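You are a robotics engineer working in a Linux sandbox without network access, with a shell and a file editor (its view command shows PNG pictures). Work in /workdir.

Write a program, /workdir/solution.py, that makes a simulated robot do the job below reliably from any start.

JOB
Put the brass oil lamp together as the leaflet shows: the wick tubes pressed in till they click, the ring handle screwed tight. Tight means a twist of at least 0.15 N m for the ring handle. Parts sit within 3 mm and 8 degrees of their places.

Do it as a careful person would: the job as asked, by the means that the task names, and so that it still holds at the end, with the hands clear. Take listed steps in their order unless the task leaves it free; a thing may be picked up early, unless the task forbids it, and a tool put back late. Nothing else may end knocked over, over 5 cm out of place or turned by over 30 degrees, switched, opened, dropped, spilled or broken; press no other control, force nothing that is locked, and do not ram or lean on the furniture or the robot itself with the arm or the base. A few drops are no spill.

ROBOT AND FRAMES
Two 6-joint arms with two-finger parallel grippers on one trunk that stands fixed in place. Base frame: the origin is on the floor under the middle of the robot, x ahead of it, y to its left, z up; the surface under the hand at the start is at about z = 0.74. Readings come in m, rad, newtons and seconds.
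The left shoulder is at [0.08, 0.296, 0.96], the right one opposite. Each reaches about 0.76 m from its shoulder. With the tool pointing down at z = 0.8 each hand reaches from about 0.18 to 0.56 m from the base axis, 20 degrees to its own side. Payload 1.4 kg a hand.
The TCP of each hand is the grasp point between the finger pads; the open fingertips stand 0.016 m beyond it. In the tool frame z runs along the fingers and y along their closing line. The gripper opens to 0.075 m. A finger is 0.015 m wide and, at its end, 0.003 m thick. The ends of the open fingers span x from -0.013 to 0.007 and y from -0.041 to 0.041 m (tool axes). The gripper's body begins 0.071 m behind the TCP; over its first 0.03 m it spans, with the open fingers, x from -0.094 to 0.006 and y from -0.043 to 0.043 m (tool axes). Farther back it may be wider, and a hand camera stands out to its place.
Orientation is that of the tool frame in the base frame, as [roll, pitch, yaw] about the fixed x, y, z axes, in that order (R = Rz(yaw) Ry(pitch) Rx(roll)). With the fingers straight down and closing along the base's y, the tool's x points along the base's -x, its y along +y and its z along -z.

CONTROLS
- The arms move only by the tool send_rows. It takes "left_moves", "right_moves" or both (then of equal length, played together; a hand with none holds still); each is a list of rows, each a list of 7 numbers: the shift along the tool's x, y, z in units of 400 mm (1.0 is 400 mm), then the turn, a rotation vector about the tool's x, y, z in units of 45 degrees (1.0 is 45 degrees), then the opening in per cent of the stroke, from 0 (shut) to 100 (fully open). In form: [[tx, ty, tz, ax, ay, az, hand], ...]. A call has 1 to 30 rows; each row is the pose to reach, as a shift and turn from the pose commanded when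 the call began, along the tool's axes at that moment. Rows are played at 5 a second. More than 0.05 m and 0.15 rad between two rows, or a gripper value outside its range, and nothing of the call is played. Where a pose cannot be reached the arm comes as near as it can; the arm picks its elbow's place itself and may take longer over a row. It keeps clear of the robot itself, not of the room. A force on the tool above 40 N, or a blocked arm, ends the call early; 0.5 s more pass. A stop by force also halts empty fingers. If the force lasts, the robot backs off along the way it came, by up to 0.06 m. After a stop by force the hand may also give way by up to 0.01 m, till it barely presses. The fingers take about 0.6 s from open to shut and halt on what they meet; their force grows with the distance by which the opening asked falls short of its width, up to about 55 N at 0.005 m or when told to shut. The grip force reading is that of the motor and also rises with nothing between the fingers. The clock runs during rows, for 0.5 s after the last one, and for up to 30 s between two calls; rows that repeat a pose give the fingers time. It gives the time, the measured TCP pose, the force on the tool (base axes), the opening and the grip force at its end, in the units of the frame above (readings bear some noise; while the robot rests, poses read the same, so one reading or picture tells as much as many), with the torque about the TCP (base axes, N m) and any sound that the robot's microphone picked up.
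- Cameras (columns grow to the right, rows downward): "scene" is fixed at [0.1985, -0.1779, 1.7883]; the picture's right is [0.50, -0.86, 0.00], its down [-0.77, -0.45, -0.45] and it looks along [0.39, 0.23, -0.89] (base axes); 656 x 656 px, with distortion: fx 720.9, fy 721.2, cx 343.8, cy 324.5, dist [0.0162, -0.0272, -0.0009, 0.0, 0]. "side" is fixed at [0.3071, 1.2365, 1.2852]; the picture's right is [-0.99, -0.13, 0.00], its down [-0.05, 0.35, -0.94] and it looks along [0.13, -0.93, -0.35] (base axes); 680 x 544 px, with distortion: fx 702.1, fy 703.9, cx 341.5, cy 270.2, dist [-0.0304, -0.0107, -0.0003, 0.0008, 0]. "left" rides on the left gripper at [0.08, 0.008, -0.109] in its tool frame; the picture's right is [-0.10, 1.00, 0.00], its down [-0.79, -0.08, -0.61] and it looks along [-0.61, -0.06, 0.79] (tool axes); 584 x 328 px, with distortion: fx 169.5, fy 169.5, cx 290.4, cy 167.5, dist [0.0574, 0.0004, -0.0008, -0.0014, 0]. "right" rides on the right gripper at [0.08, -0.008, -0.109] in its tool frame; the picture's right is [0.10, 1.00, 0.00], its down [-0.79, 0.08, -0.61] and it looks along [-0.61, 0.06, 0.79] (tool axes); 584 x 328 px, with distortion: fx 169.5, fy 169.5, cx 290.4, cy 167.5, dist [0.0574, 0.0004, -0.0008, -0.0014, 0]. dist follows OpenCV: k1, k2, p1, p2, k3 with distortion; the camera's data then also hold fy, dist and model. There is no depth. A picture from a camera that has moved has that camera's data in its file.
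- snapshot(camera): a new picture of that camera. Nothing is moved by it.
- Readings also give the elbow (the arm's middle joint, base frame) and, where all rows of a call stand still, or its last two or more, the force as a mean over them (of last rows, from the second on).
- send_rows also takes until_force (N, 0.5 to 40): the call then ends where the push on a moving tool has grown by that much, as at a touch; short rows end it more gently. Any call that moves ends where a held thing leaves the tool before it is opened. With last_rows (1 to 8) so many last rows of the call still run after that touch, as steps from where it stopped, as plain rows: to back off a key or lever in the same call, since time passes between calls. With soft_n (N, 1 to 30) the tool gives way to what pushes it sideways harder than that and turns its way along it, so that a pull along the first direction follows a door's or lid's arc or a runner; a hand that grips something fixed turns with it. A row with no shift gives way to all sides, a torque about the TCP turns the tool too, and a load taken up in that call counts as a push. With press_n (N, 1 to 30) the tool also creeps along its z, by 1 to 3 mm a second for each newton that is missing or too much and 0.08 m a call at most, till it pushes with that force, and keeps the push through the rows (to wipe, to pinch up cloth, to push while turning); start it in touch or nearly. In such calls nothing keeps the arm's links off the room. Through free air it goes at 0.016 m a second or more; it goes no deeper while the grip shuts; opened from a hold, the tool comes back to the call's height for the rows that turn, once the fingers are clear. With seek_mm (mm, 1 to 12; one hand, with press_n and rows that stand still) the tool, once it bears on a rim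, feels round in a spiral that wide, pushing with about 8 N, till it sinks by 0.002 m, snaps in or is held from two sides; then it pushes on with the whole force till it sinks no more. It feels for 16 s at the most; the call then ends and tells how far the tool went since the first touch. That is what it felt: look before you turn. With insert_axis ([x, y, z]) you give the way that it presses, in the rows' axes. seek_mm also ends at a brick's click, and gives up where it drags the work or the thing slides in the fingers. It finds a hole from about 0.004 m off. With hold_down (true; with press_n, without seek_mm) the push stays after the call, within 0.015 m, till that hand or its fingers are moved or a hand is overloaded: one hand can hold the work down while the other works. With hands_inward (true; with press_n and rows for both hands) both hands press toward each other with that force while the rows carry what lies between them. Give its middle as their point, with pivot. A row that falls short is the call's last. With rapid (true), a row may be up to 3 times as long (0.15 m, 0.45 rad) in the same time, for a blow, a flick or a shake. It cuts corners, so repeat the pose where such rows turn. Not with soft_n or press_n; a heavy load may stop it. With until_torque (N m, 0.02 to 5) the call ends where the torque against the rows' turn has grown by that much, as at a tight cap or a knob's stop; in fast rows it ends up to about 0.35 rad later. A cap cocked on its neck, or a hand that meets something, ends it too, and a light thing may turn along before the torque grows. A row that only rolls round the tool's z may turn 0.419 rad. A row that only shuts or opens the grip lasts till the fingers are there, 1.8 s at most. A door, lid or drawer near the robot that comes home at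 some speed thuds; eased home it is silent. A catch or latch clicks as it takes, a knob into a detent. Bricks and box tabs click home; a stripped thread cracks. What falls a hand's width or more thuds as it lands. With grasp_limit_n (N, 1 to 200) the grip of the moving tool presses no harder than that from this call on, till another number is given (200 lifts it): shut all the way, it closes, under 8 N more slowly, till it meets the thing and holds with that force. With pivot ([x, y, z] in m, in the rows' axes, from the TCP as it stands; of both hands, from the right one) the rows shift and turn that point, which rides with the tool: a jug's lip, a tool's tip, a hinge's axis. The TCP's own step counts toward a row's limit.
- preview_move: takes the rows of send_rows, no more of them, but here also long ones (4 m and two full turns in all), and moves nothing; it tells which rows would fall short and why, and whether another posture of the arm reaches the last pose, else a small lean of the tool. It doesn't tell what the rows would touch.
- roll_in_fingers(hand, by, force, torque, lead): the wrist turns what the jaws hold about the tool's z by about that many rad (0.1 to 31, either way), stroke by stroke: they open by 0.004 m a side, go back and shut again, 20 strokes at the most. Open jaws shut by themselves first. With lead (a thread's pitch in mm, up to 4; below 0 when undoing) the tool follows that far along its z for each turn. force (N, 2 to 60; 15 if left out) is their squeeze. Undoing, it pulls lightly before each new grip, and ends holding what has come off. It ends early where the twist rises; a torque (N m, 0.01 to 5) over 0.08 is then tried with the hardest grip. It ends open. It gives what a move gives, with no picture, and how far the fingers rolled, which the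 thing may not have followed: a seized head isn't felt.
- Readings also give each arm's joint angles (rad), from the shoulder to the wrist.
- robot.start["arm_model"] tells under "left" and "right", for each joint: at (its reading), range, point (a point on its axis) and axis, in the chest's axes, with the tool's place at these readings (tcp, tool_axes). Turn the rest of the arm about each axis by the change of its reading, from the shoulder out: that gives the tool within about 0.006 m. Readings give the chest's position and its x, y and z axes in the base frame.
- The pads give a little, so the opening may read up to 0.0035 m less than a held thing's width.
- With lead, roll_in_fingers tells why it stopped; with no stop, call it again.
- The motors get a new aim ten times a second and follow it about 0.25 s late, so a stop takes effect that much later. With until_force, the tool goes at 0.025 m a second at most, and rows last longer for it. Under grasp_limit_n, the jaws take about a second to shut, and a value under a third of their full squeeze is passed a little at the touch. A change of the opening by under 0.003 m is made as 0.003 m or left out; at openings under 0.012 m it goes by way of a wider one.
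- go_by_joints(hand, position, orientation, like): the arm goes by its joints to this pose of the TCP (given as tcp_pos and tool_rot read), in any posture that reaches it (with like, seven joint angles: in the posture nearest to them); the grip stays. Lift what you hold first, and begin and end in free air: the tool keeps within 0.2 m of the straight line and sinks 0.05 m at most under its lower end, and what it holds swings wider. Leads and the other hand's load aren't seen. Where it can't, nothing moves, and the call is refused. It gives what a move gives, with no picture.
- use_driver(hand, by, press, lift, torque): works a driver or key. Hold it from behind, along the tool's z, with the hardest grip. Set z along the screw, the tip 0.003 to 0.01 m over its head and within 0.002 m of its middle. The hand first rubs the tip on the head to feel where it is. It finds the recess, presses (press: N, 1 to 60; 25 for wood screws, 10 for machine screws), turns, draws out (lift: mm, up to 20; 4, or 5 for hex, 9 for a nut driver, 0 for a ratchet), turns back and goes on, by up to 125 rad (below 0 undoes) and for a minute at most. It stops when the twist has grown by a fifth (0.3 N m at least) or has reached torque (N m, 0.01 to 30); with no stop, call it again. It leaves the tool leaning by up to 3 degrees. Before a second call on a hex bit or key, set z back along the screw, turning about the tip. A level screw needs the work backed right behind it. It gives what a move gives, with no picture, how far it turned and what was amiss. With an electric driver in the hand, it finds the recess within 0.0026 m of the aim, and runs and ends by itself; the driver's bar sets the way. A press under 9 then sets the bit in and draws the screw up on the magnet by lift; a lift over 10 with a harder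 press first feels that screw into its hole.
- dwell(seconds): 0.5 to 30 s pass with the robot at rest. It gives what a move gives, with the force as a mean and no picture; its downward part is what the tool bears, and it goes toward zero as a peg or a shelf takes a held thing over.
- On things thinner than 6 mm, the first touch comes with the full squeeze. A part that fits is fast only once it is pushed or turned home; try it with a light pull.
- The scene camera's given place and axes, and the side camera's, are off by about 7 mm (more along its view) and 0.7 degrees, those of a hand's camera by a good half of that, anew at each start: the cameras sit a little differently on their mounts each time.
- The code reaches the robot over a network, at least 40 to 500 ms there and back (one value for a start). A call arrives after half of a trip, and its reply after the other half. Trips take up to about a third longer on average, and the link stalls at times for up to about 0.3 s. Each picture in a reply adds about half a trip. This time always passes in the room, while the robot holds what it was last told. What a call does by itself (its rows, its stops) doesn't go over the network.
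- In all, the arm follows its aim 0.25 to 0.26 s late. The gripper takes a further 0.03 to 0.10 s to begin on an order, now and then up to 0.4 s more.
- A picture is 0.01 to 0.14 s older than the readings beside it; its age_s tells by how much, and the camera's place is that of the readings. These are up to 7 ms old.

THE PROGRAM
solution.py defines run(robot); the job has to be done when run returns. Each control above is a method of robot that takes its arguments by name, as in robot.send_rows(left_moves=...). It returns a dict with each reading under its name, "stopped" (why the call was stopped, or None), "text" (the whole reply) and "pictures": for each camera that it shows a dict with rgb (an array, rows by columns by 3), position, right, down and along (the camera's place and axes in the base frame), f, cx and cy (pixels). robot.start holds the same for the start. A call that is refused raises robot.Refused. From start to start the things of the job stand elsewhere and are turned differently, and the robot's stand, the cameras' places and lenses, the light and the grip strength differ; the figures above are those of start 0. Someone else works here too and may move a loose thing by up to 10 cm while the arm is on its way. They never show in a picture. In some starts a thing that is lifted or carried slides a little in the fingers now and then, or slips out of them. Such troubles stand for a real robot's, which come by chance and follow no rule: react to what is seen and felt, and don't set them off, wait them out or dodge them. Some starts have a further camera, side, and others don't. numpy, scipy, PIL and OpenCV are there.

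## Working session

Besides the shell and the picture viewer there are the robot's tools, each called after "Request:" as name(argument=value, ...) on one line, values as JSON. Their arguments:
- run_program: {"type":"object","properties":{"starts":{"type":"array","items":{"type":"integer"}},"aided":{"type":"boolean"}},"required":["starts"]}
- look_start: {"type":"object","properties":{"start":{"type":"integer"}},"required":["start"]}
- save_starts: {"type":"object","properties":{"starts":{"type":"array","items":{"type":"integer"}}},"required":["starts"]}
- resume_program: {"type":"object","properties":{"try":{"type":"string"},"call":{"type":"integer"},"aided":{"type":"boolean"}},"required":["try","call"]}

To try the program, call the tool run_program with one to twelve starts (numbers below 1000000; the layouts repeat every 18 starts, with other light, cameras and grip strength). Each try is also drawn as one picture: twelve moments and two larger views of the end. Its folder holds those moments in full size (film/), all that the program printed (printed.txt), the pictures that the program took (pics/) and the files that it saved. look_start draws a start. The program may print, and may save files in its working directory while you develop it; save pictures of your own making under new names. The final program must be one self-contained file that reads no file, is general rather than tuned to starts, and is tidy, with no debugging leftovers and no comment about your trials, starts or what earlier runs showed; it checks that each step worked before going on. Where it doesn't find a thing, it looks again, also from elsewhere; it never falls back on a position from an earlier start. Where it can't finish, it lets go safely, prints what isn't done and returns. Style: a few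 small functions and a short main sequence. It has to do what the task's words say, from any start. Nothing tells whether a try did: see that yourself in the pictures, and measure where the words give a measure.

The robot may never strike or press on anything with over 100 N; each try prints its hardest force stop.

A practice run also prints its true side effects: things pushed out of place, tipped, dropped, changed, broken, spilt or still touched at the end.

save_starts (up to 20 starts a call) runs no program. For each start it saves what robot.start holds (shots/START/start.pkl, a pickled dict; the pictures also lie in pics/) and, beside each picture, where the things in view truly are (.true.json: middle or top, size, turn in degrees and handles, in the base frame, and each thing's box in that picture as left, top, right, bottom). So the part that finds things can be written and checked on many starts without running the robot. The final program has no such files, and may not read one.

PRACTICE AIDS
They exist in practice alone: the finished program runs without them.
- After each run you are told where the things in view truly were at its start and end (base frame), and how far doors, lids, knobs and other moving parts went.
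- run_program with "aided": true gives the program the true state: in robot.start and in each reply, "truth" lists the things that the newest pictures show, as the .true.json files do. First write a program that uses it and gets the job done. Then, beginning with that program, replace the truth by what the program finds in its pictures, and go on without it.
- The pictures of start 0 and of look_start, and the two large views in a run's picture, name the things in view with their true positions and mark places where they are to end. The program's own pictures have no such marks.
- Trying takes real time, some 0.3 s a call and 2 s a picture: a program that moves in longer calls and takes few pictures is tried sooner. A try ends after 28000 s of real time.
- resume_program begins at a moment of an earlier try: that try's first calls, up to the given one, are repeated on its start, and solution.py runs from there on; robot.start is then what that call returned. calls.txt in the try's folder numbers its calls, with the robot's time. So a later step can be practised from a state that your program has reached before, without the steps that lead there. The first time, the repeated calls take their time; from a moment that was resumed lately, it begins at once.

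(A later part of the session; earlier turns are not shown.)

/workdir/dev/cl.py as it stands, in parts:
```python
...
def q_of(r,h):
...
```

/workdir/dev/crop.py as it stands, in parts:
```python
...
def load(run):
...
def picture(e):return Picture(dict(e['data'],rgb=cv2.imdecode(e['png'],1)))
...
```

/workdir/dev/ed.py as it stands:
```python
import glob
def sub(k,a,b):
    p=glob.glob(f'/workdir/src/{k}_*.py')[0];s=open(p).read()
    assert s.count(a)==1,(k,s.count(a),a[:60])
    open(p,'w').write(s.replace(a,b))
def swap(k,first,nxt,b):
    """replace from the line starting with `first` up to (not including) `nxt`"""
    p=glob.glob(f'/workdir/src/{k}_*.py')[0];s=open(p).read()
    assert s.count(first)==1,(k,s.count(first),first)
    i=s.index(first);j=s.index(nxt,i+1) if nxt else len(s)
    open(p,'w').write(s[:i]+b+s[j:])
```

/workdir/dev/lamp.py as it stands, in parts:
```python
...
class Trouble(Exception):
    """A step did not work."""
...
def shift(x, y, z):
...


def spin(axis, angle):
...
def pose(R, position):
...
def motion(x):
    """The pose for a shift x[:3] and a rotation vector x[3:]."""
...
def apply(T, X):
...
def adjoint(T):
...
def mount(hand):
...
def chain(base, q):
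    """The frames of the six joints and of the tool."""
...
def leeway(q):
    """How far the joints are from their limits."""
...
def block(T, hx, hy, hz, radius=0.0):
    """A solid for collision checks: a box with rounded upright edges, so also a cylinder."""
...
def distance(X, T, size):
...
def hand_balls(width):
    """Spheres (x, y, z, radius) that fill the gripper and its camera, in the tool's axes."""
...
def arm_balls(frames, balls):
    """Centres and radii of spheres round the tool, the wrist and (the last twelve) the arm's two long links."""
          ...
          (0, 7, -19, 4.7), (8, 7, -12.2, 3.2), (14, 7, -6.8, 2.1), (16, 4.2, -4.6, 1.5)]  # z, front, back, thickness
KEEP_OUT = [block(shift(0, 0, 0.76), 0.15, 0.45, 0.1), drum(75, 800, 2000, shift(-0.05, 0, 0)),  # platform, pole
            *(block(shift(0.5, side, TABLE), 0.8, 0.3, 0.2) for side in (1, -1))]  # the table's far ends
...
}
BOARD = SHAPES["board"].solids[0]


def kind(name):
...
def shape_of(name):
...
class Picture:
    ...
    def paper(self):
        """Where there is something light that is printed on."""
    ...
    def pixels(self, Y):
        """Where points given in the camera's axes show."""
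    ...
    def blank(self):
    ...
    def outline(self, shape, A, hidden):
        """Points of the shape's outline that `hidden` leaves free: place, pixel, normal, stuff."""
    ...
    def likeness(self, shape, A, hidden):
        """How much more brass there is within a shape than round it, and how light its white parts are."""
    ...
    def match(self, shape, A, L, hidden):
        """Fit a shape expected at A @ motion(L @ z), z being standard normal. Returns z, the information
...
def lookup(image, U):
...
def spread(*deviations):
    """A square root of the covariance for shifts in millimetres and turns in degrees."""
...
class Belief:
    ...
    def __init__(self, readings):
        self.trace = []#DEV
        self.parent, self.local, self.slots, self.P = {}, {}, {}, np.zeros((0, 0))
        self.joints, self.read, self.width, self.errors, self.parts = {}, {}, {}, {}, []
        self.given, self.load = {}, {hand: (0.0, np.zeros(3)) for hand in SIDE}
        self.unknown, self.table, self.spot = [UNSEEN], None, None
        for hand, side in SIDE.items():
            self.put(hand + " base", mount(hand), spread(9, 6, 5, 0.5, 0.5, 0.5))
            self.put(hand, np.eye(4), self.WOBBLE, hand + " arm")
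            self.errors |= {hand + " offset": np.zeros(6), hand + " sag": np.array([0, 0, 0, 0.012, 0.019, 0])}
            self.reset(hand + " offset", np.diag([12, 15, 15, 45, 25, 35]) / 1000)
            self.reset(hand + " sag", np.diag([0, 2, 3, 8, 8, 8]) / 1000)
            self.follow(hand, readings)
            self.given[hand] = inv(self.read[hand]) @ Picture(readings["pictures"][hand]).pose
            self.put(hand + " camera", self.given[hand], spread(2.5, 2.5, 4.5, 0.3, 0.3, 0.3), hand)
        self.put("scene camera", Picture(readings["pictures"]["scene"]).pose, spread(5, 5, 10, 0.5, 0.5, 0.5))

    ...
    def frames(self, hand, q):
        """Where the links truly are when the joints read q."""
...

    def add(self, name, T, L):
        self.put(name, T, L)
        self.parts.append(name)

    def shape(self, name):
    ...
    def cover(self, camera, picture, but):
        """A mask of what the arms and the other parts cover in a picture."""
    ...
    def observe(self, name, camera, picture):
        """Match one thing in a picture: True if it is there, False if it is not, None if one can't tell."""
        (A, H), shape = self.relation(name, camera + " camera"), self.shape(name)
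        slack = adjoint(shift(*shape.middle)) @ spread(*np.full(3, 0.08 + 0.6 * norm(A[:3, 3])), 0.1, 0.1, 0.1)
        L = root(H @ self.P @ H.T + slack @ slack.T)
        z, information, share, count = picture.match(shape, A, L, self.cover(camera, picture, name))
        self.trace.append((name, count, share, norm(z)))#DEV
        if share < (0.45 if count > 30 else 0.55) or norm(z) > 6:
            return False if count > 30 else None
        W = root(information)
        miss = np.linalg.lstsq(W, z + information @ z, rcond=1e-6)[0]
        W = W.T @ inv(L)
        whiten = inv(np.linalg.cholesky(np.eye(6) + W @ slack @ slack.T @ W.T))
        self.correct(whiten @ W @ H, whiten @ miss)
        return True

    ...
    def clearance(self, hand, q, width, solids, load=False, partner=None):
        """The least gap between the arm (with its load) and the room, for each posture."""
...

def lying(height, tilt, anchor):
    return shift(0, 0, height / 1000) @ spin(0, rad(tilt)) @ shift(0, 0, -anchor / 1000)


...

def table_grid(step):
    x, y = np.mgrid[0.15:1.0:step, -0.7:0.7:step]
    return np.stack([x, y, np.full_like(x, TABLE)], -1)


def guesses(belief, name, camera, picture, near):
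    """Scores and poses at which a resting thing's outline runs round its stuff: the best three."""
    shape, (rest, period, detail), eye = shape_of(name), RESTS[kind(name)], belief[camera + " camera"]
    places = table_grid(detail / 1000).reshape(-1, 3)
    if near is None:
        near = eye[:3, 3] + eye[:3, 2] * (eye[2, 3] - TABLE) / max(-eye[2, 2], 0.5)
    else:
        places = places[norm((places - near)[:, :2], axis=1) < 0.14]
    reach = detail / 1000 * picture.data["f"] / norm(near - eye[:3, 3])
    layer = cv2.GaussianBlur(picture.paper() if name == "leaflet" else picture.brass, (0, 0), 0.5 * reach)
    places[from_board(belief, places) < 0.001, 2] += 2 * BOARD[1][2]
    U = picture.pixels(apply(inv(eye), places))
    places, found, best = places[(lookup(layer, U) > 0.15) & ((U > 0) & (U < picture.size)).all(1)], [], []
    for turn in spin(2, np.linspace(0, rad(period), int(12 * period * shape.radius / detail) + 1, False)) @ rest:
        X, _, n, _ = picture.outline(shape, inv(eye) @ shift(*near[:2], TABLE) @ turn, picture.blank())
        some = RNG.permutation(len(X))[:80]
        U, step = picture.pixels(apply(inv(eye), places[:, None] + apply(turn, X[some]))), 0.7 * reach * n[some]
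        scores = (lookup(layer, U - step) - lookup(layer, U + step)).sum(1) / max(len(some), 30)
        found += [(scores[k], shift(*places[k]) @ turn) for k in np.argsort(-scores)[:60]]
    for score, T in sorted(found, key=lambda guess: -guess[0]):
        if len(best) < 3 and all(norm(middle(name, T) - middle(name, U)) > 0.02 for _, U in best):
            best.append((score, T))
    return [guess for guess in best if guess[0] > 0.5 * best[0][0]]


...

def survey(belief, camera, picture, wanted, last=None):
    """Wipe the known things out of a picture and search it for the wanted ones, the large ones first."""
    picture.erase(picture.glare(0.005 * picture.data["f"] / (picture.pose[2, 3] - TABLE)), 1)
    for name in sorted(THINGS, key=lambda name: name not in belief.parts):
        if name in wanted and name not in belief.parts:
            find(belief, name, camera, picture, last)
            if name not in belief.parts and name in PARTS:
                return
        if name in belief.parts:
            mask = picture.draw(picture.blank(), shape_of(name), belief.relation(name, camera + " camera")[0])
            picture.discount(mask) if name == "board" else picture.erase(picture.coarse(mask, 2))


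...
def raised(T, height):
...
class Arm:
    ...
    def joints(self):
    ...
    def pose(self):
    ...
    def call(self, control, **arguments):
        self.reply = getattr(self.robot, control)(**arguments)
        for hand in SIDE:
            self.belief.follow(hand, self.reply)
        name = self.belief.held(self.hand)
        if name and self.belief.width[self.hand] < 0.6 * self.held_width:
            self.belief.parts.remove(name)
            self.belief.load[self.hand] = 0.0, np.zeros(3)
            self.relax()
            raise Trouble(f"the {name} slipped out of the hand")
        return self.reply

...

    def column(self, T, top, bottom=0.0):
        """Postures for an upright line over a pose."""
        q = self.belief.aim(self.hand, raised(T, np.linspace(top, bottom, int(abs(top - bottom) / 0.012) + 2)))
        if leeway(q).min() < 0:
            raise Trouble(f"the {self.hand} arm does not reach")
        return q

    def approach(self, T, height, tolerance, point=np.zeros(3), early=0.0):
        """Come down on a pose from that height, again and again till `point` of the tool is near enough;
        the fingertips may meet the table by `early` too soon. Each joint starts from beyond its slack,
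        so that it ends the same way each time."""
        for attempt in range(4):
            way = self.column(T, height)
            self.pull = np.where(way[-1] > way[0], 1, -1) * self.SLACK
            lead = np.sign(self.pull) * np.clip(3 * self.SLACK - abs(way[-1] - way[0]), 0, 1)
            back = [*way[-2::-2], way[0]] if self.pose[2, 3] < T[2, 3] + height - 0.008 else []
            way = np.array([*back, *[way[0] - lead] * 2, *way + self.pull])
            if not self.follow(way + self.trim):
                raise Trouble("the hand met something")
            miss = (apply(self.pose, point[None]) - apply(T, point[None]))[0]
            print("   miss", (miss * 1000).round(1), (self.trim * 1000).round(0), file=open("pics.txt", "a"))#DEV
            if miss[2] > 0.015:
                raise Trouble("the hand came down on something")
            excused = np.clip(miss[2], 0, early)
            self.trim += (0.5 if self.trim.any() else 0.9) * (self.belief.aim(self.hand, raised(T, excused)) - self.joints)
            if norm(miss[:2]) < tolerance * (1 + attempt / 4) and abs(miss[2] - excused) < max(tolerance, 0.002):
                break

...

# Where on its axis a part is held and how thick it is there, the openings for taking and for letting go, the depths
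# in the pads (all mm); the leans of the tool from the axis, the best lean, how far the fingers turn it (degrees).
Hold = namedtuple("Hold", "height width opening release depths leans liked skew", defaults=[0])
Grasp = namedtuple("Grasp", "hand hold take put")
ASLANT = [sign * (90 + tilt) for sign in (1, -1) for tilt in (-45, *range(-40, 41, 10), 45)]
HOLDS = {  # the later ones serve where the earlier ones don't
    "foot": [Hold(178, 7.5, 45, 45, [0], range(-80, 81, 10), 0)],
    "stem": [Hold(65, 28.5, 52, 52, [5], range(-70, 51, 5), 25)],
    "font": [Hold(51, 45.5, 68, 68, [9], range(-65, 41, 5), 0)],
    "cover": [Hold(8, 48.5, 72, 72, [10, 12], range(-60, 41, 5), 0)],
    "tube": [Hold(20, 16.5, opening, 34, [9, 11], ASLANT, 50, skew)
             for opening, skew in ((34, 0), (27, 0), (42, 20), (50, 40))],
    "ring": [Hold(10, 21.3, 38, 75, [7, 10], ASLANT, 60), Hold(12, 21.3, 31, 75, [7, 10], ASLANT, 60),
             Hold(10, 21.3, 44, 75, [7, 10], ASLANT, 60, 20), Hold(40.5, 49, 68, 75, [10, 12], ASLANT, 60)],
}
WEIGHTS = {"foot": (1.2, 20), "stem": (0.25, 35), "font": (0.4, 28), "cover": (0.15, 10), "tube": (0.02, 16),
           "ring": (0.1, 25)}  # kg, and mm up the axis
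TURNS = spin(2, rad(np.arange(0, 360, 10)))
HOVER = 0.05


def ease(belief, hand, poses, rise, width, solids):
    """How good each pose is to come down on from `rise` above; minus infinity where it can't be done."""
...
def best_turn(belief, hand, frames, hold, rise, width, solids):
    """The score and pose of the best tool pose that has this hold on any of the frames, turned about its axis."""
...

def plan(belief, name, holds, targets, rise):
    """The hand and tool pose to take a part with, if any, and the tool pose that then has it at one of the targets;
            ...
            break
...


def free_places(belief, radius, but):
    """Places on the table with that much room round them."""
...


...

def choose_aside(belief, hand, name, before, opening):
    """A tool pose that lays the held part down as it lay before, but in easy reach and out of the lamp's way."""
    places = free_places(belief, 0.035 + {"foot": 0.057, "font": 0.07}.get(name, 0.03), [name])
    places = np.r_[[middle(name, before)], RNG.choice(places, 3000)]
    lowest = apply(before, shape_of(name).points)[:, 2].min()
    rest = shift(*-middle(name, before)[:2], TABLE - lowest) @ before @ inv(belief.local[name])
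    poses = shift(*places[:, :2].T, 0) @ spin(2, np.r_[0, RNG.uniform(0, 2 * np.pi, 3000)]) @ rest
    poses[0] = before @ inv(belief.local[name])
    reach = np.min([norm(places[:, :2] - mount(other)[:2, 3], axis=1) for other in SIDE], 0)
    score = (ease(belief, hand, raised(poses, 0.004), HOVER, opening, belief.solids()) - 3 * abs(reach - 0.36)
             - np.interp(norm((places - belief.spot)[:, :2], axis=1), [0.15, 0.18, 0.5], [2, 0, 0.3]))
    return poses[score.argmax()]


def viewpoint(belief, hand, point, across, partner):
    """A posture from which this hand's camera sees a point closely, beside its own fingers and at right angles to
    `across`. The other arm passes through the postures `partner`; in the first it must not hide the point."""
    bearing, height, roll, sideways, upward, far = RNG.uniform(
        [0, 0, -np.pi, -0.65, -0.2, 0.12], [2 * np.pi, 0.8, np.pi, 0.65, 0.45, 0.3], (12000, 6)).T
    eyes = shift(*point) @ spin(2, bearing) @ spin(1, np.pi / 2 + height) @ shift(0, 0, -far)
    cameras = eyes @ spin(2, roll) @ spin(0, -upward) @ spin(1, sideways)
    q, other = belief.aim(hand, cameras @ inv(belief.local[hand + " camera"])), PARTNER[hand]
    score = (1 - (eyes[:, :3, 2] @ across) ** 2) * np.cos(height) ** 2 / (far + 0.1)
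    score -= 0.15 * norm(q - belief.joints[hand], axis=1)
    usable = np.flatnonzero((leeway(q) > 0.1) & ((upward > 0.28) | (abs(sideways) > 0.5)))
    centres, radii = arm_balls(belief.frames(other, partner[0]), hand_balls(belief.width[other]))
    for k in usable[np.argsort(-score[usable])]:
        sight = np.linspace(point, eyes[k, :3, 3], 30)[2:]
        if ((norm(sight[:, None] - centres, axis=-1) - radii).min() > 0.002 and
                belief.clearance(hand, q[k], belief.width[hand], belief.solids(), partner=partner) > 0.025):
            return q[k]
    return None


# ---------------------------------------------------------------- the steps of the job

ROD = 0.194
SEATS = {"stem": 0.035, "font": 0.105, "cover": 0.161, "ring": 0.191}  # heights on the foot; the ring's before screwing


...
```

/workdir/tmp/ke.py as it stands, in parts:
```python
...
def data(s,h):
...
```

```bash
cd /workdir/dev && python - <<'EOF'
from cl import *
np.set_printoptions(precision=3)
C=pickle.load(open('/workdir/runs/032_start4/calls.pkl','rb'))
for c in C:
    if c['n'] in(212,214,216):
        q=q_of(c['r'],'right');F=chain(mount('right'),q);cen,r=arm_balls(F,hand_balls(.034))
        k=np.argsort(cen[:,0]-r)[:8]
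        print(c['n'],[(int(i)-len(r),tuple(cen[i].round(3).tolist()),float(r[i])) for i in k if i<len(r)-6]);print('  wrist',F[3][:3,3],F[4][:3,3],'camera',cen[-15],'elbow',F[2][:3,3])
        print(c['r']['text'].split('\n')[0][:300], q_of(c['r'],'left'))
EOF
grep -h "robot's body" ../runs/0[23]*/pics.txt ../runs/0[23]*/printed.txt | cut -c1-100 | sort | uniq | head; python -c "
import cv2,numpy as np
a=cv2.imread('/workdir/start0/pics/000_side.png');b=cv2.imread('/workdir/start0/pics/000_scene.png')
cv2.imwrite('/workdir/tmp/a.png',np.hstack([a[:,200:],cv2.resize(b,(544,544))]))"
```

```text
212 [(-7, (0.117, -0.067, 1.106), 0.04), (-8, (0.129, -0.018, 1.097), 0.04)]
  wrist [0.176 0.175 1.064] [0.173 0.165 0.991] camera [0.289 0.09  0.981] elbow [ 0.117 -0.067  1.106]
time: 413.1 [ 0.632 -0.005  1.749  1.393  0.007 -0.124]
214 [(-7, (0.117, -0.067, 1.105), 0.04), (-8, (0.129, -0.018, 1.097), 0.04)]
  wrist [0.177 0.175 1.063] [0.174 0.165 0.989] camera [0.29 0.09 0.98] elbow [ 0.117 -0.067  1.105]
time: 415.7 [ 0.632 -0.005  1.749  1.393  0.005 -0.126]
216 [(-7, (0.116, -0.064, 1.103), 0.04), (-8, (0.128, -0.016, 1.095), 0.04)]
  wrist [0.174 0.178 1.062] [0.172 0.17  0.989] camera [0.289 0.096 0.978] elbow [ 0.116 -0.064  1.103]
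time: 419.1 [ 0.632 -0.005  1.749  1.393  0.005 -0.126]
   CALL 212 send_rows right None right hand out of reach, approached as far as the arm can: row 7 (r
   CALL 214 send_rows right None right hand out of reach, approached as far as the arm can: row 3 (r
   CALL 216 send_rows right None right hand out of reach, approached as far as the arm can: row 7 (r
   CALL 354 send_rows right None right hand out of reach, approached as far as the arm can: row 5 (r
```

View /workdir/tmp/a.png

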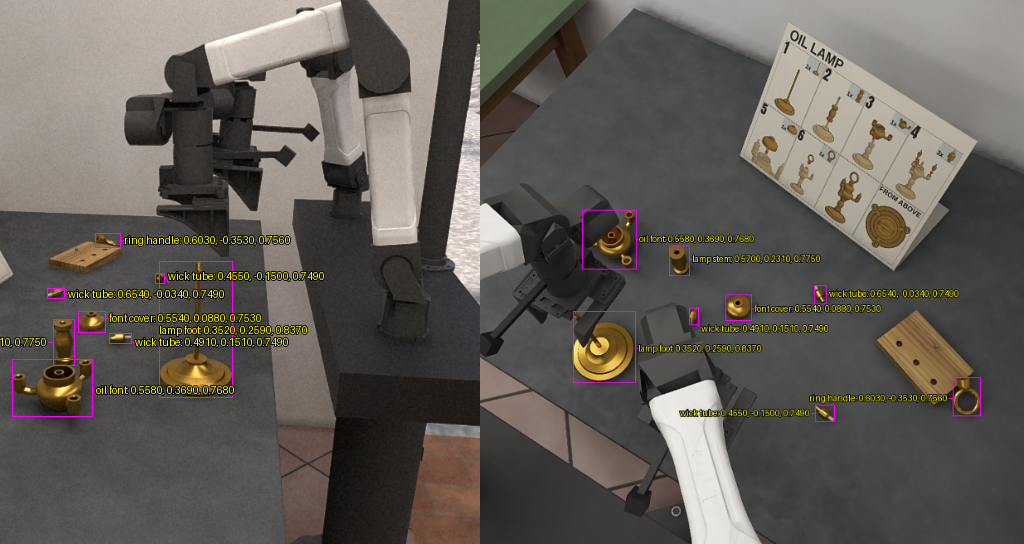

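```bash
cd /workdir/dev && python - <<'EOF'
from cl import *
np.set_printoptions(precision=3)
r=pickle.load(open('/workdir/shots/0/start.pkl','rb'));d=r['pictures']['side'];R=np.array([d['right'],d['down'],d['along']]).T;o=np.array(d['position'])
def hit(u,v,z):
    w=R@[(u-d['cx'])/d['f'],(v-d['cy'])/d['fy'],1];return o+w*(z-o[2])/w[2]
for z in(.86,.875,.893):print(z,'far corner',hit(493,200,z),'near corner',hit(538,375,z),'left base',hit(603,338,z),'right base',hit(546,215,z))
print('table edge',hit(462,220,.74),hit(492,540,.74))
C=pickle.load(open('/workdir/runs/032_start4/calls.pkl','rb'))
for c in C:
    if c['n'] in(212,214,216):
        q=q_of(c['r'],'right');F=chain(mount('right'),q);cen,rr=arm_balls(F,hand_balls(.034))
        for top in(.86,.893):
            dd=(distance(cen,*block(shift(0,0,top-.1),.15,.45,.1))-rr)[:-12];k=dd.argmin();print(c['n'],top,dd[k].round(3),cen[k],rr[k],end=' | ')
        print('left base',(np.hypot(*(cen[:,:2]-[.06,.3]).T)-rr).min().round(3))
EOF
```

```text
0.86 far corner [ 0.17  -0.392  0.86 ] near corner [0.17  0.447 0.86 ] left base [0.068 0.329 0.86 ] right base [ 0.064 -0.279  0.86 ]
0.875 far corner [ 0.174 -0.334  0.875] near corner [0.174 0.475 0.875] left base [0.077 0.361 0.875] right base [ 0.072 -0.226  0.875]
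0.893 far corner [ 0.18  -0.265  0.893] near corner [0.18  0.508 0.893] left base [0.087 0.4   0.893] right base [ 0.083 -0.162  0.893]
table edge [ 0.228 -0.626  0.74 ] [0.226 0.606 0.74 ]
212 0.86 0.005 [0.152 0.139 0.877] 0.012 | 212 0.893 -0.019 [0.145 0.136 0.887] 0.014 | left base 0.106
214 0.86 0.004 [0.154 0.14  0.875] 0.012 | 214 0.893 -0.017 [0.147 0.136 0.885] 0.014 | left base 0.107
216 0.86 0.002 [0.152 0.147 0.874] 0.012 | 216 0.893 -0.019 [0.145 0.143 0.884] 0.014 | left base 0.102
```

```bash
cd /workdir/dev && cp -r ../src ../tmp/src_032 && python - <<'EOF'
from ed import *
sub(1,'block(shift(0, 0, 0.76), 0.15, 0.45, 0.1)','block(shift(0, 0, 0.77), 0.18, 0.45, 0.1)')
sub(1,'BOARD = SHAPES["board"].solids[0]\n','')
# --- filter
sub(3,'''        self.unknown, self.table, self.spot = [UNSEEN], None, None
''','''        self.unknown, self.lost, self.table, self.spot = [UNSEEN], set(), None, None
''')
sub(3,'''    def add(self, name, T, L):
        self.put(name, T, L)
        self.parts.append(name)
''','''    def add(self, name, T, L, parent=None):
        self.put(name, T, L, parent)
        self.parts += [name] * (name not in self.parts)

    def lose(self, name):
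        """A part that was handled may now be anywhere."""
        self.parts.remove(name)
        self.lost.add(name)
''')
sub(3,'''        z, information, share, count = picture.match(shape, A, L, self.cover(camera, picture, name))
        self.trace.append((name, count, share, norm(z)))#DEV
        if share < (0.45 if count > 30 else 0.55) or norm(z) > 6:
            return False if count > 30 else None
''','''        hidden = self.cover(camera, picture, name)
        z, information, share, count = picture.match(shape, A, L, hidden)
        self.trace.append((name, count, share, norm(z)))#DEV
        plain = share > (0.45 if count > 30 else 0.55)
        if norm(z) > 6 or not (plain or share > 0.3 and picture.likeness(shape, A @ motion(L @ z), hidden) > 0.75):
            return False if count > 30 else None
''')
# --- finding
swap(4,'def lying(','def table_grid(','''RESTS = {  # the size of a thing's details (mm), and how it can rest, the usual way first: the tilt of its axis and
    "leaflet": (15, {0: 360}),  # the turn after which it then looks the same (degrees)
    "foot": (5, {0: 0}),
    "board": (7, {0: 180}),
    "font": (4, {0: 120, 180: 120, 48: 360, 90: 360}),
    "ring": (3, {98: 360}),
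    "cover": (3, {0: 0, 139: 360, 180: 0}),
    "stem": (3, {0: 0, -90: 180}),
    "tube": (2.5, {90: 360}),
}
TUBES = ["tube 1", "tube 2", "tube 3"]
THINGS = [*RESTS][:-1] + TUBES
PARTS = ["foot", "stem", "font", *TUBES, "cover", "ring"]
ANCHOR = np.array([[0, 0, 0.01]])  # a point that lies within each part


def middle(name, T):
    return apply(T, shape_of(name).middle[None])[..., 0, :]


def lowest(name, T):
    return (T[..., 2, :3] @ shape_of(name).points.T).min(-1) + T[..., 2, 3]


def resting(name, tilt):
    """The pose of a thing that rests with its anchor over the origin."""
    T = spin(0, rad(tilt)) @ spin(2, np.pi / 2 * (name == "font")) @ shift(*-ANCHOR[0])
    return shift(0, 0, -lowest(name, T)) @ T


def settled(name, T):
    """The resting pose on the table that is nearest to T."""
    rests = np.array([resting(name, tilt) for tilt in RESTS[kind(name)][1]])
    rests = (spin(2, rad(np.arange(360)))[:, None] @ rests).reshape(-1, 4, 4)
    rest = rests[((rests[:, :3, :3] * T[:3, :3]).sum(1) @ [name == "font", 0, 9]).argmax()]
    return shift(*(middle(name, T) - middle(name, rest))[:2], TABLE) @ rest


def from_props(belief, points):
    """How far points are from what a part may lean on: the board and the foot's plate."""
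    props = [(belief[name] @ T, size) for name in {"board", "foot"} & {*belief.parts}
             for T, size in shape_of(name).solids[:2]]
    return np.min([points[..., 2]] + [distance(points, *prop) for prop in props], 0)


def propped(belief, name, T):
    return name in PARTS[1:] and from_props(belief, apply(T, shape_of(name).points)).min() < 0.01


def doubt(belief, name, T, far, turn):
    """How far (mm, degrees) a resting thing may be from the pose T, in its own axes."""
    height, tilt = (0.2, 0.1) if T[2, 2] > 0.99 or name in TUBES else (0.3, 1) if name == "ring" else (1, 4)
    height, tilt = (min(far, 8), turn) if propped(belief, name, T) else (height, tilt)
    return adjoint(inv(T) @ shift(*middle(name, T))) @ spread(far, far, height, tilt, tilt, turn)


def rested(belief, name, T, eye):
    """T moved along the line of sight till the thing just touches the table or a prop."""
    ray = middle(name, T) - eye
    moves = np.linspace(0.03, -0.03, 61)[:, None] * ray / ray[2]
    points = apply(T, shape_of(name).points[::3]) + moves[:, None]
    free = np.minimum(points[..., 2] - TABLE, from_props(belief, points)).min(1) > -0.001
    return shift(*moves[max(np.cumprod(free).sum() - 1, 0)]) @ T


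def variants(belief, name, T, eye):
    """The poses that are easily taken for T."""
    centre = shift(0, 0, 0.015 if name in TUBES else shape_of(name).middle[2])
    poses = [T, T @ centre @ spin(0, np.pi) @ inv(centre)] if name in TUBES else [T]
    if propped(belief, name, T):
        turns = [spin(2, rad(roll)) @ spin(0, rad(tilt)) @ spin(2, -rad(roll) * (name != "ring"))
                 for roll in (range(-60, 91, 30) if name == "ring" else (0, 90)) for tilt in (-20, 0, 20)]
        return [rested(belief, name, U @ centre @ turn @ inv(centre), eye) for U in poses for turn in turns]
    return poses


def matched(belief, name, camera, picture, T, L, hidden):
    """The score and pose of the best fit of a thing near T."""
    view = inv(belief[camera + " camera"])
    z, _, share, _ = picture.match(shape_of(name), view @ T, L, hidden)
    T = T @ motion(L @ z)
    return (share + picture.likeness(shape_of(name), view @ T, hidden)) / 2, T


def best(options):
    return max(options, key=lambda option: option[0], default=(-np.inf, None))


def refit(belief, name, camera, picture, guess):
    """The score and pose of the best fit of a resting thing near a guess; a leaning one is likelier to lie low."""
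    eye, hidden, fits = belief[camera + " camera"][:3, 3], belief.cover(camera, picture, name), []
    for T in variants(belief, name, guess, eye):
        score, T = matched(belief, name, camera, picture, T, doubt(belief, name, T, 4, 11), hidden)
        if propped(belief, name, T):
            U = rested(belief, name, T, eye)
            score, T = score - 4 * ((U - settled(name, U))[2] @ [*shape_of(name).middle, 1] + abs(U - T)[2, 3] - 0.01), U
        fits.append((score, T))
    return best(fits)


''')
swap(4,'def guesses(','def survey(','''def guesses(belief, name, camera, picture, tilt, near):
    """Scores and poses at which the outline of a thing that rests at this tilt runs round its stuff: the best three."""
    shape, (detail, periods), eye = shape_of(name), RESTS[kind(name)], belief[camera + " camera"]
    places, rest, found, chosen = table_grid(detail / 1000).reshape(-1, 3), resting(name, tilt), [], []
    if near is None:
        near = eye[:3, 3] + eye[:3, 2] * (eye[2, 3] - TABLE) / max(-eye[2, 2], 0.5)
    else:
        places = places[norm((places - near)[:, :2], axis=1) < 0.14]
    reach = detail / 1000 * picture.data["f"] / norm(near - eye[:3, 3])
    layer = cv2.GaussianBlur(picture.paper() if name == "leaflet" else picture.brass, (0, 0), 0.5 * reach)
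    places[from_props(belief, places) < 0.001, 2] += 2 * shape_of("board").middle[2]
    U = picture.pixels(apply(inv(eye), places + apply(rest, ANCHOR)))
    places = places[(lookup(layer, U) > 0.15) & ((U > 0) & (U < picture.size)).all(1)]
    count = int(12 * periods[tilt] * shape.radius / detail) + 1
    for turn in spin(2, np.linspace(0, rad(periods[tilt]), count, False)) @ rest:
        X, _, n, _ = picture.outline(shape, inv(eye) @ shift(*near[:2], TABLE) @ turn, picture.blank())
        some = RNG.permutation(len(X))[:80]
        U, step = picture.pixels(apply(inv(eye), places[:, None] + apply(turn, X[some]))), 0.7 * reach * n[some]
        scores = (lookup(layer, U - step) - lookup(layer, U + step)).sum(1) / max(len(some), 30)
        found += [(scores[k], shift(*places[k]) @ turn) for k in np.argsort(-scores)[:60]]
    for score, T in sorted(found, key=lambda guess: -guess[0]):
        if len(chosen) < 3 and all(norm(middle(name, T) - middle(name, U)) > 0.02 for _, U in chosen):
            chosen.append((score, T))
    return [guess for guess in chosen if guess[0] > 0.5 * chosen[0][0]]


def find(belief, name, camera, picture, last=None):
    """Search a picture for a thing, all over or near its last pose, and take it in if it is there."""
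    near, found = None if last is None else middle(name, last), []
    for rank, tilt in enumerate([*RESTS[kind(name)][1]][:None if name in belief.lost else 1]):
        fits = guesses(belief, name, camera, picture, tilt, near)
        if name != "leaflet":
            starts = [T for _, T in fits] + [last] * (last is not None and not rank)
            fits = [refit(belief, name, camera, picture, T) for T in starts]
        found += [(score - 0.03 * (rank > 0) + 0.15 * (last is not None and norm(middle(name, T) - near) < 0.03), T)
                  for score, T in fits if score > (0.2 if name == "leaflet" else 0.57)]
    score, T = best(found)
    belief.trace.append((name, 1, max(score, 0), 0 if T is None else np.degrees(np.arccos(T[2, 2] * 0.9999))))#DEV
    if found:
        belief.add(name, T, doubt(belief, name, T, 20, 8))
        if name != "leaflet":
            belief.observe(name, camera, picture)


''')
# --- arm
sub(5,'''            self.belief.parts.remove(name)
''','''            self.belief.lose(name)
''')
sub(5,'''    def column(self, T, top, bottom=0.0):
        """Postures for an upright line over a pose."""
        q = self.belief.aim(self.hand, raised(T, np.linspace(top, bottom, int(abs(top - bottom) / 0.012) + 2)))
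''','''    def column(self, T, top, bottom=0.0, braking=1):
        """Postures for an upright line over a pose; with braking, the steps get shorter."""
        left = np.linspace(1, 0, int(braking * abs(top - bottom) / 0.012) + 2) ** braking
        q = self.belief.aim(self.hand, raised(T, bottom + (top - bottom) * left))
''')
sub(5,'''            way = self.column(T, height)
''','''            way = self.column(T, height, braking=2.5)
''')
sub(5,'back = [*way[-2::-2], way[0]] if','back = [*way[-4::-3], way[0]] if')
sub(5,'''            self.trim += (0.5 if self.trim.any() else 0.9) * (self.belief.aim(self.hand, raised(T, excused)) - self.joints)
''','''            gain = 0.5 if self.trim.any() else 0.9
            self.trim += gain * (self.belief.aim(self.hand, raised(T, excused)) - self.joints)
''')
sub(5,'''    def column(self''','''    def column(self''')
# --- plan
swap(6,'# Where on its axis','WEIGHTS =','''# Where on its axis a part is held and how thick it is there, the openings for taking and for letting go, the depths
# in the pads (all mm); the leans of the tool from the axis, the best lean, and how far askew the fingers close on a
# lying part (degrees). A hold that is askew only serves to bring the part nearer.
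Hold = namedtuple("Hold", "height width opening release depths leans liked skew", defaults=[0])
Grasp = namedtuple("Grasp", "hand hold pose")
ASLANT = [sign * (90 + tilt) for sign in (1, -1) for tilt in (-45, *range(-40, 41, 10), 45)]
STRETCHED = [sign * (90 + tilt) for sign in (1, -1) for tilt in (-48, -44, -40, 40, 44, 48)]
OVERTURNED = [sign * lean for sign in (1, -1) for lean in range(45, 181, 5)]
HOLDS = {  # the later ones serve where the earlier ones don't
    "foot": [Hold(178, 7.5, 45, 45, [0], range(-80, 81, 10), 0)],
    "stem": [Hold(65, 28.5, 52, 52, [5], range(-70, 56, 5), 25), Hold(35, 29, 52, 52, [7], ASLANT, 45),
             *(Hold(35, 29, 65, 65, [7], STRETCHED, 45, skew) for skew in (20, 40))],
    "font": [Hold(51, 45.5, 68, 68, [9], range(-65, 41, 5), 0), Hold(51, 45.5, 68, 68, [9], ASLANT, 0),
             Hold(27.5, 67, 75, 75, [9], OVERTURNED, 0)],
    "cover": [Hold(8, 48.5, 72, 72, [10, 12], range(-60, 41, 5), 0), Hold(5, 48.5, 72, 62, [8], OVERTURNED, 0)],
    "tube": [*(Hold(20, 16.5, opening, 34, [9, 11], ASLANT, 50) for opening in (34, 27)),
             *(Hold(18, 16.5, 38 + skew / 4, 50, [13], STRETCHED, 50, skew) for skew in (10, 20, 30, 40, 55, 70, 85))],
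    "ring": [Hold(10, 21.3, 38, 75, [7, 10], ASLANT, 60), Hold(12, 21.3, 31, 75, [7, 10], ASLANT, 60),
             Hold(40.5, 49, 68, 75, [10, 12], ASLANT, 60), Hold(9, 21.3, 44, 75, [11], STRETCHED, 60, 20),
             *(Hold(40.5, 49, 68, 75, [15], STRETCHED, 60, skew) for skew in (10, 25, 40, 55))],
}
''')
swap(6,'def plan(','def free_places(','''def plan(belief, name, targets, rise):
    """The hand, hold and tool pose to take a part with: if possible, so that it can come down on one of the targets."""
    part, solids, others, options = belief[name], belief.solids(), belief.solids([name]), []
    for rank, hold in enumerate(HOLDS[kind(name)]):
        spot = shift(0, 0, hold.height / 1000)
        centre = shift(*(part @ spot)[:3, 3])
        sources = centre @ spin(2, rad([*{hold.skew, -hold.skew}])) @ inv(centre) @ part
        for hand, lean, depth in product(SIDE, hold.leans, hold.depths):
            tool = spot @ spin(1, rad(lean)) @ DOWN @ shift(0.002, 0, -depth / 1000)
            take, T = best_turn(belief, hand, sources, tool, HOVER, hold.opening / 1000, solids)
            if take > -np.inf:
                put = -2 if hold.skew else best_turn(belief, hand, targets, tool, rise, hold.release / 1000, others)[0]
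                score = take + max(put, -2) - 0.15 * rank - abs(lean - hold.liked) / 150
                options.append((score, take, Grasp(hand, hold, T)))
        if any(take > -0.8 for _, take, _ in options):
            break
    if not options:
        raise Trouble(f"no hand can take the {name}")
    return best(options)[2]


''')
swap(6,'def choose_aside(',None,'''def choose_aside(belief, hand, name, before, opening):
    """A tool pose that lays the held part down as it lay before, but in easy reach and out of the lamp's way.
    A part that has fallen over is set as nearly upright as the hand can."""
    places = free_places(belief, 0.035 + {"foot": 0.057, "font": 0.07}.get(name, 0.03), [name])
    places, held = np.r_[[middle(name, before)], RNG.choice(places, 4000)], belief.local[name]
    fallen = name in ("font", "cover") and before[2, 2] < 0.95
    turn, pitch = np.r_[[[0, 0]], RNG.uniform([0, -2], [2 * np.pi, 2], (4000, 2))].T
    parts = spin(2, turn) @ before @ inv(held) @ spin(1, pitch * fallen) @ held
    parts = shift(*(places - middle(name, parts))[:, :2].T, TABLE - lowest(name, parts)) @ parts
    parts[0] = before
    reach = np.min([norm(places[:, :2] - mount(other)[:2, 3], axis=1) for other in SIDE], 0)
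    score = (ease(belief, hand, raised(parts @ inv(held), 0.004), HOVER, opening, belief.solids())
             - 3 * abs(reach - 0.36) - 3 * fallen * np.arccos(np.clip(parts[:, 2, 2], -1, 1))
             - np.interp(norm((places - belief.spot)[:, :2], axis=1), [0.15, 0.18, 0.5], [2, 0, 0.3]))
    return parts[score.argmax()] @ inv(held)


def viewpoint(belief, hand, point, merit, partner, but):
    """A posture from which this hand's camera sees a point closely, beside its own fingers and along a line of high
    merit. The other arm passes through the postures `partner`; in the first it must not hide the point."""
    bearing, height, roll, sideways, upward, far = RNG.uniform(
        [0, 0, -np.pi, -0.65, -0.2, 0.12], [2 * np.pi, 1.2, np.pi, 0.65, 0.45, 0.35], (20000, 6)).T
    eyes = shift(*point) @ spin(2, bearing) @ spin(1, np.pi / 2 + height) @ shift(0, 0, -far)
    cameras = eyes @ spin(2, roll) @ spin(0, -upward) @ spin(1, sideways)
    q, other = belief.aim(hand, cameras @ inv(belief.local[hand + " camera"])), PARTNER[hand]
    score = merit(eyes[:, :3, 2]) / (far + 0.1) - 0.15 * norm(q - belief.joints[hand], axis=1)
    usable = np.flatnonzero((leeway(q) > 0.1) & ((upward > 0.28) | (abs(sideways) > 0.5)))
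    centres, radii = arm_balls(belief.frames(other, partner[0]), hand_balls(belief.width[other]))
    solids, screens = belief.solids(), belief.solids(but)
    for k in usable[np.argsort(-score[usable])]:
        sight = np.linspace(point, eyes[k, :3, 3], 30)[2:]
        if ((norm(sight[:, None] - centres, axis=-1) - radii).min() > 0.002 and
                all(distance(sight[1:], *screen).min() > 0.002 for screen in screens) and
                belief.clearance(hand, q[k], belief.width[hand], solids, partner=partner) > 0.03):
            return q[k]
    return None


''')
EOF
```

```text
(no output)
```

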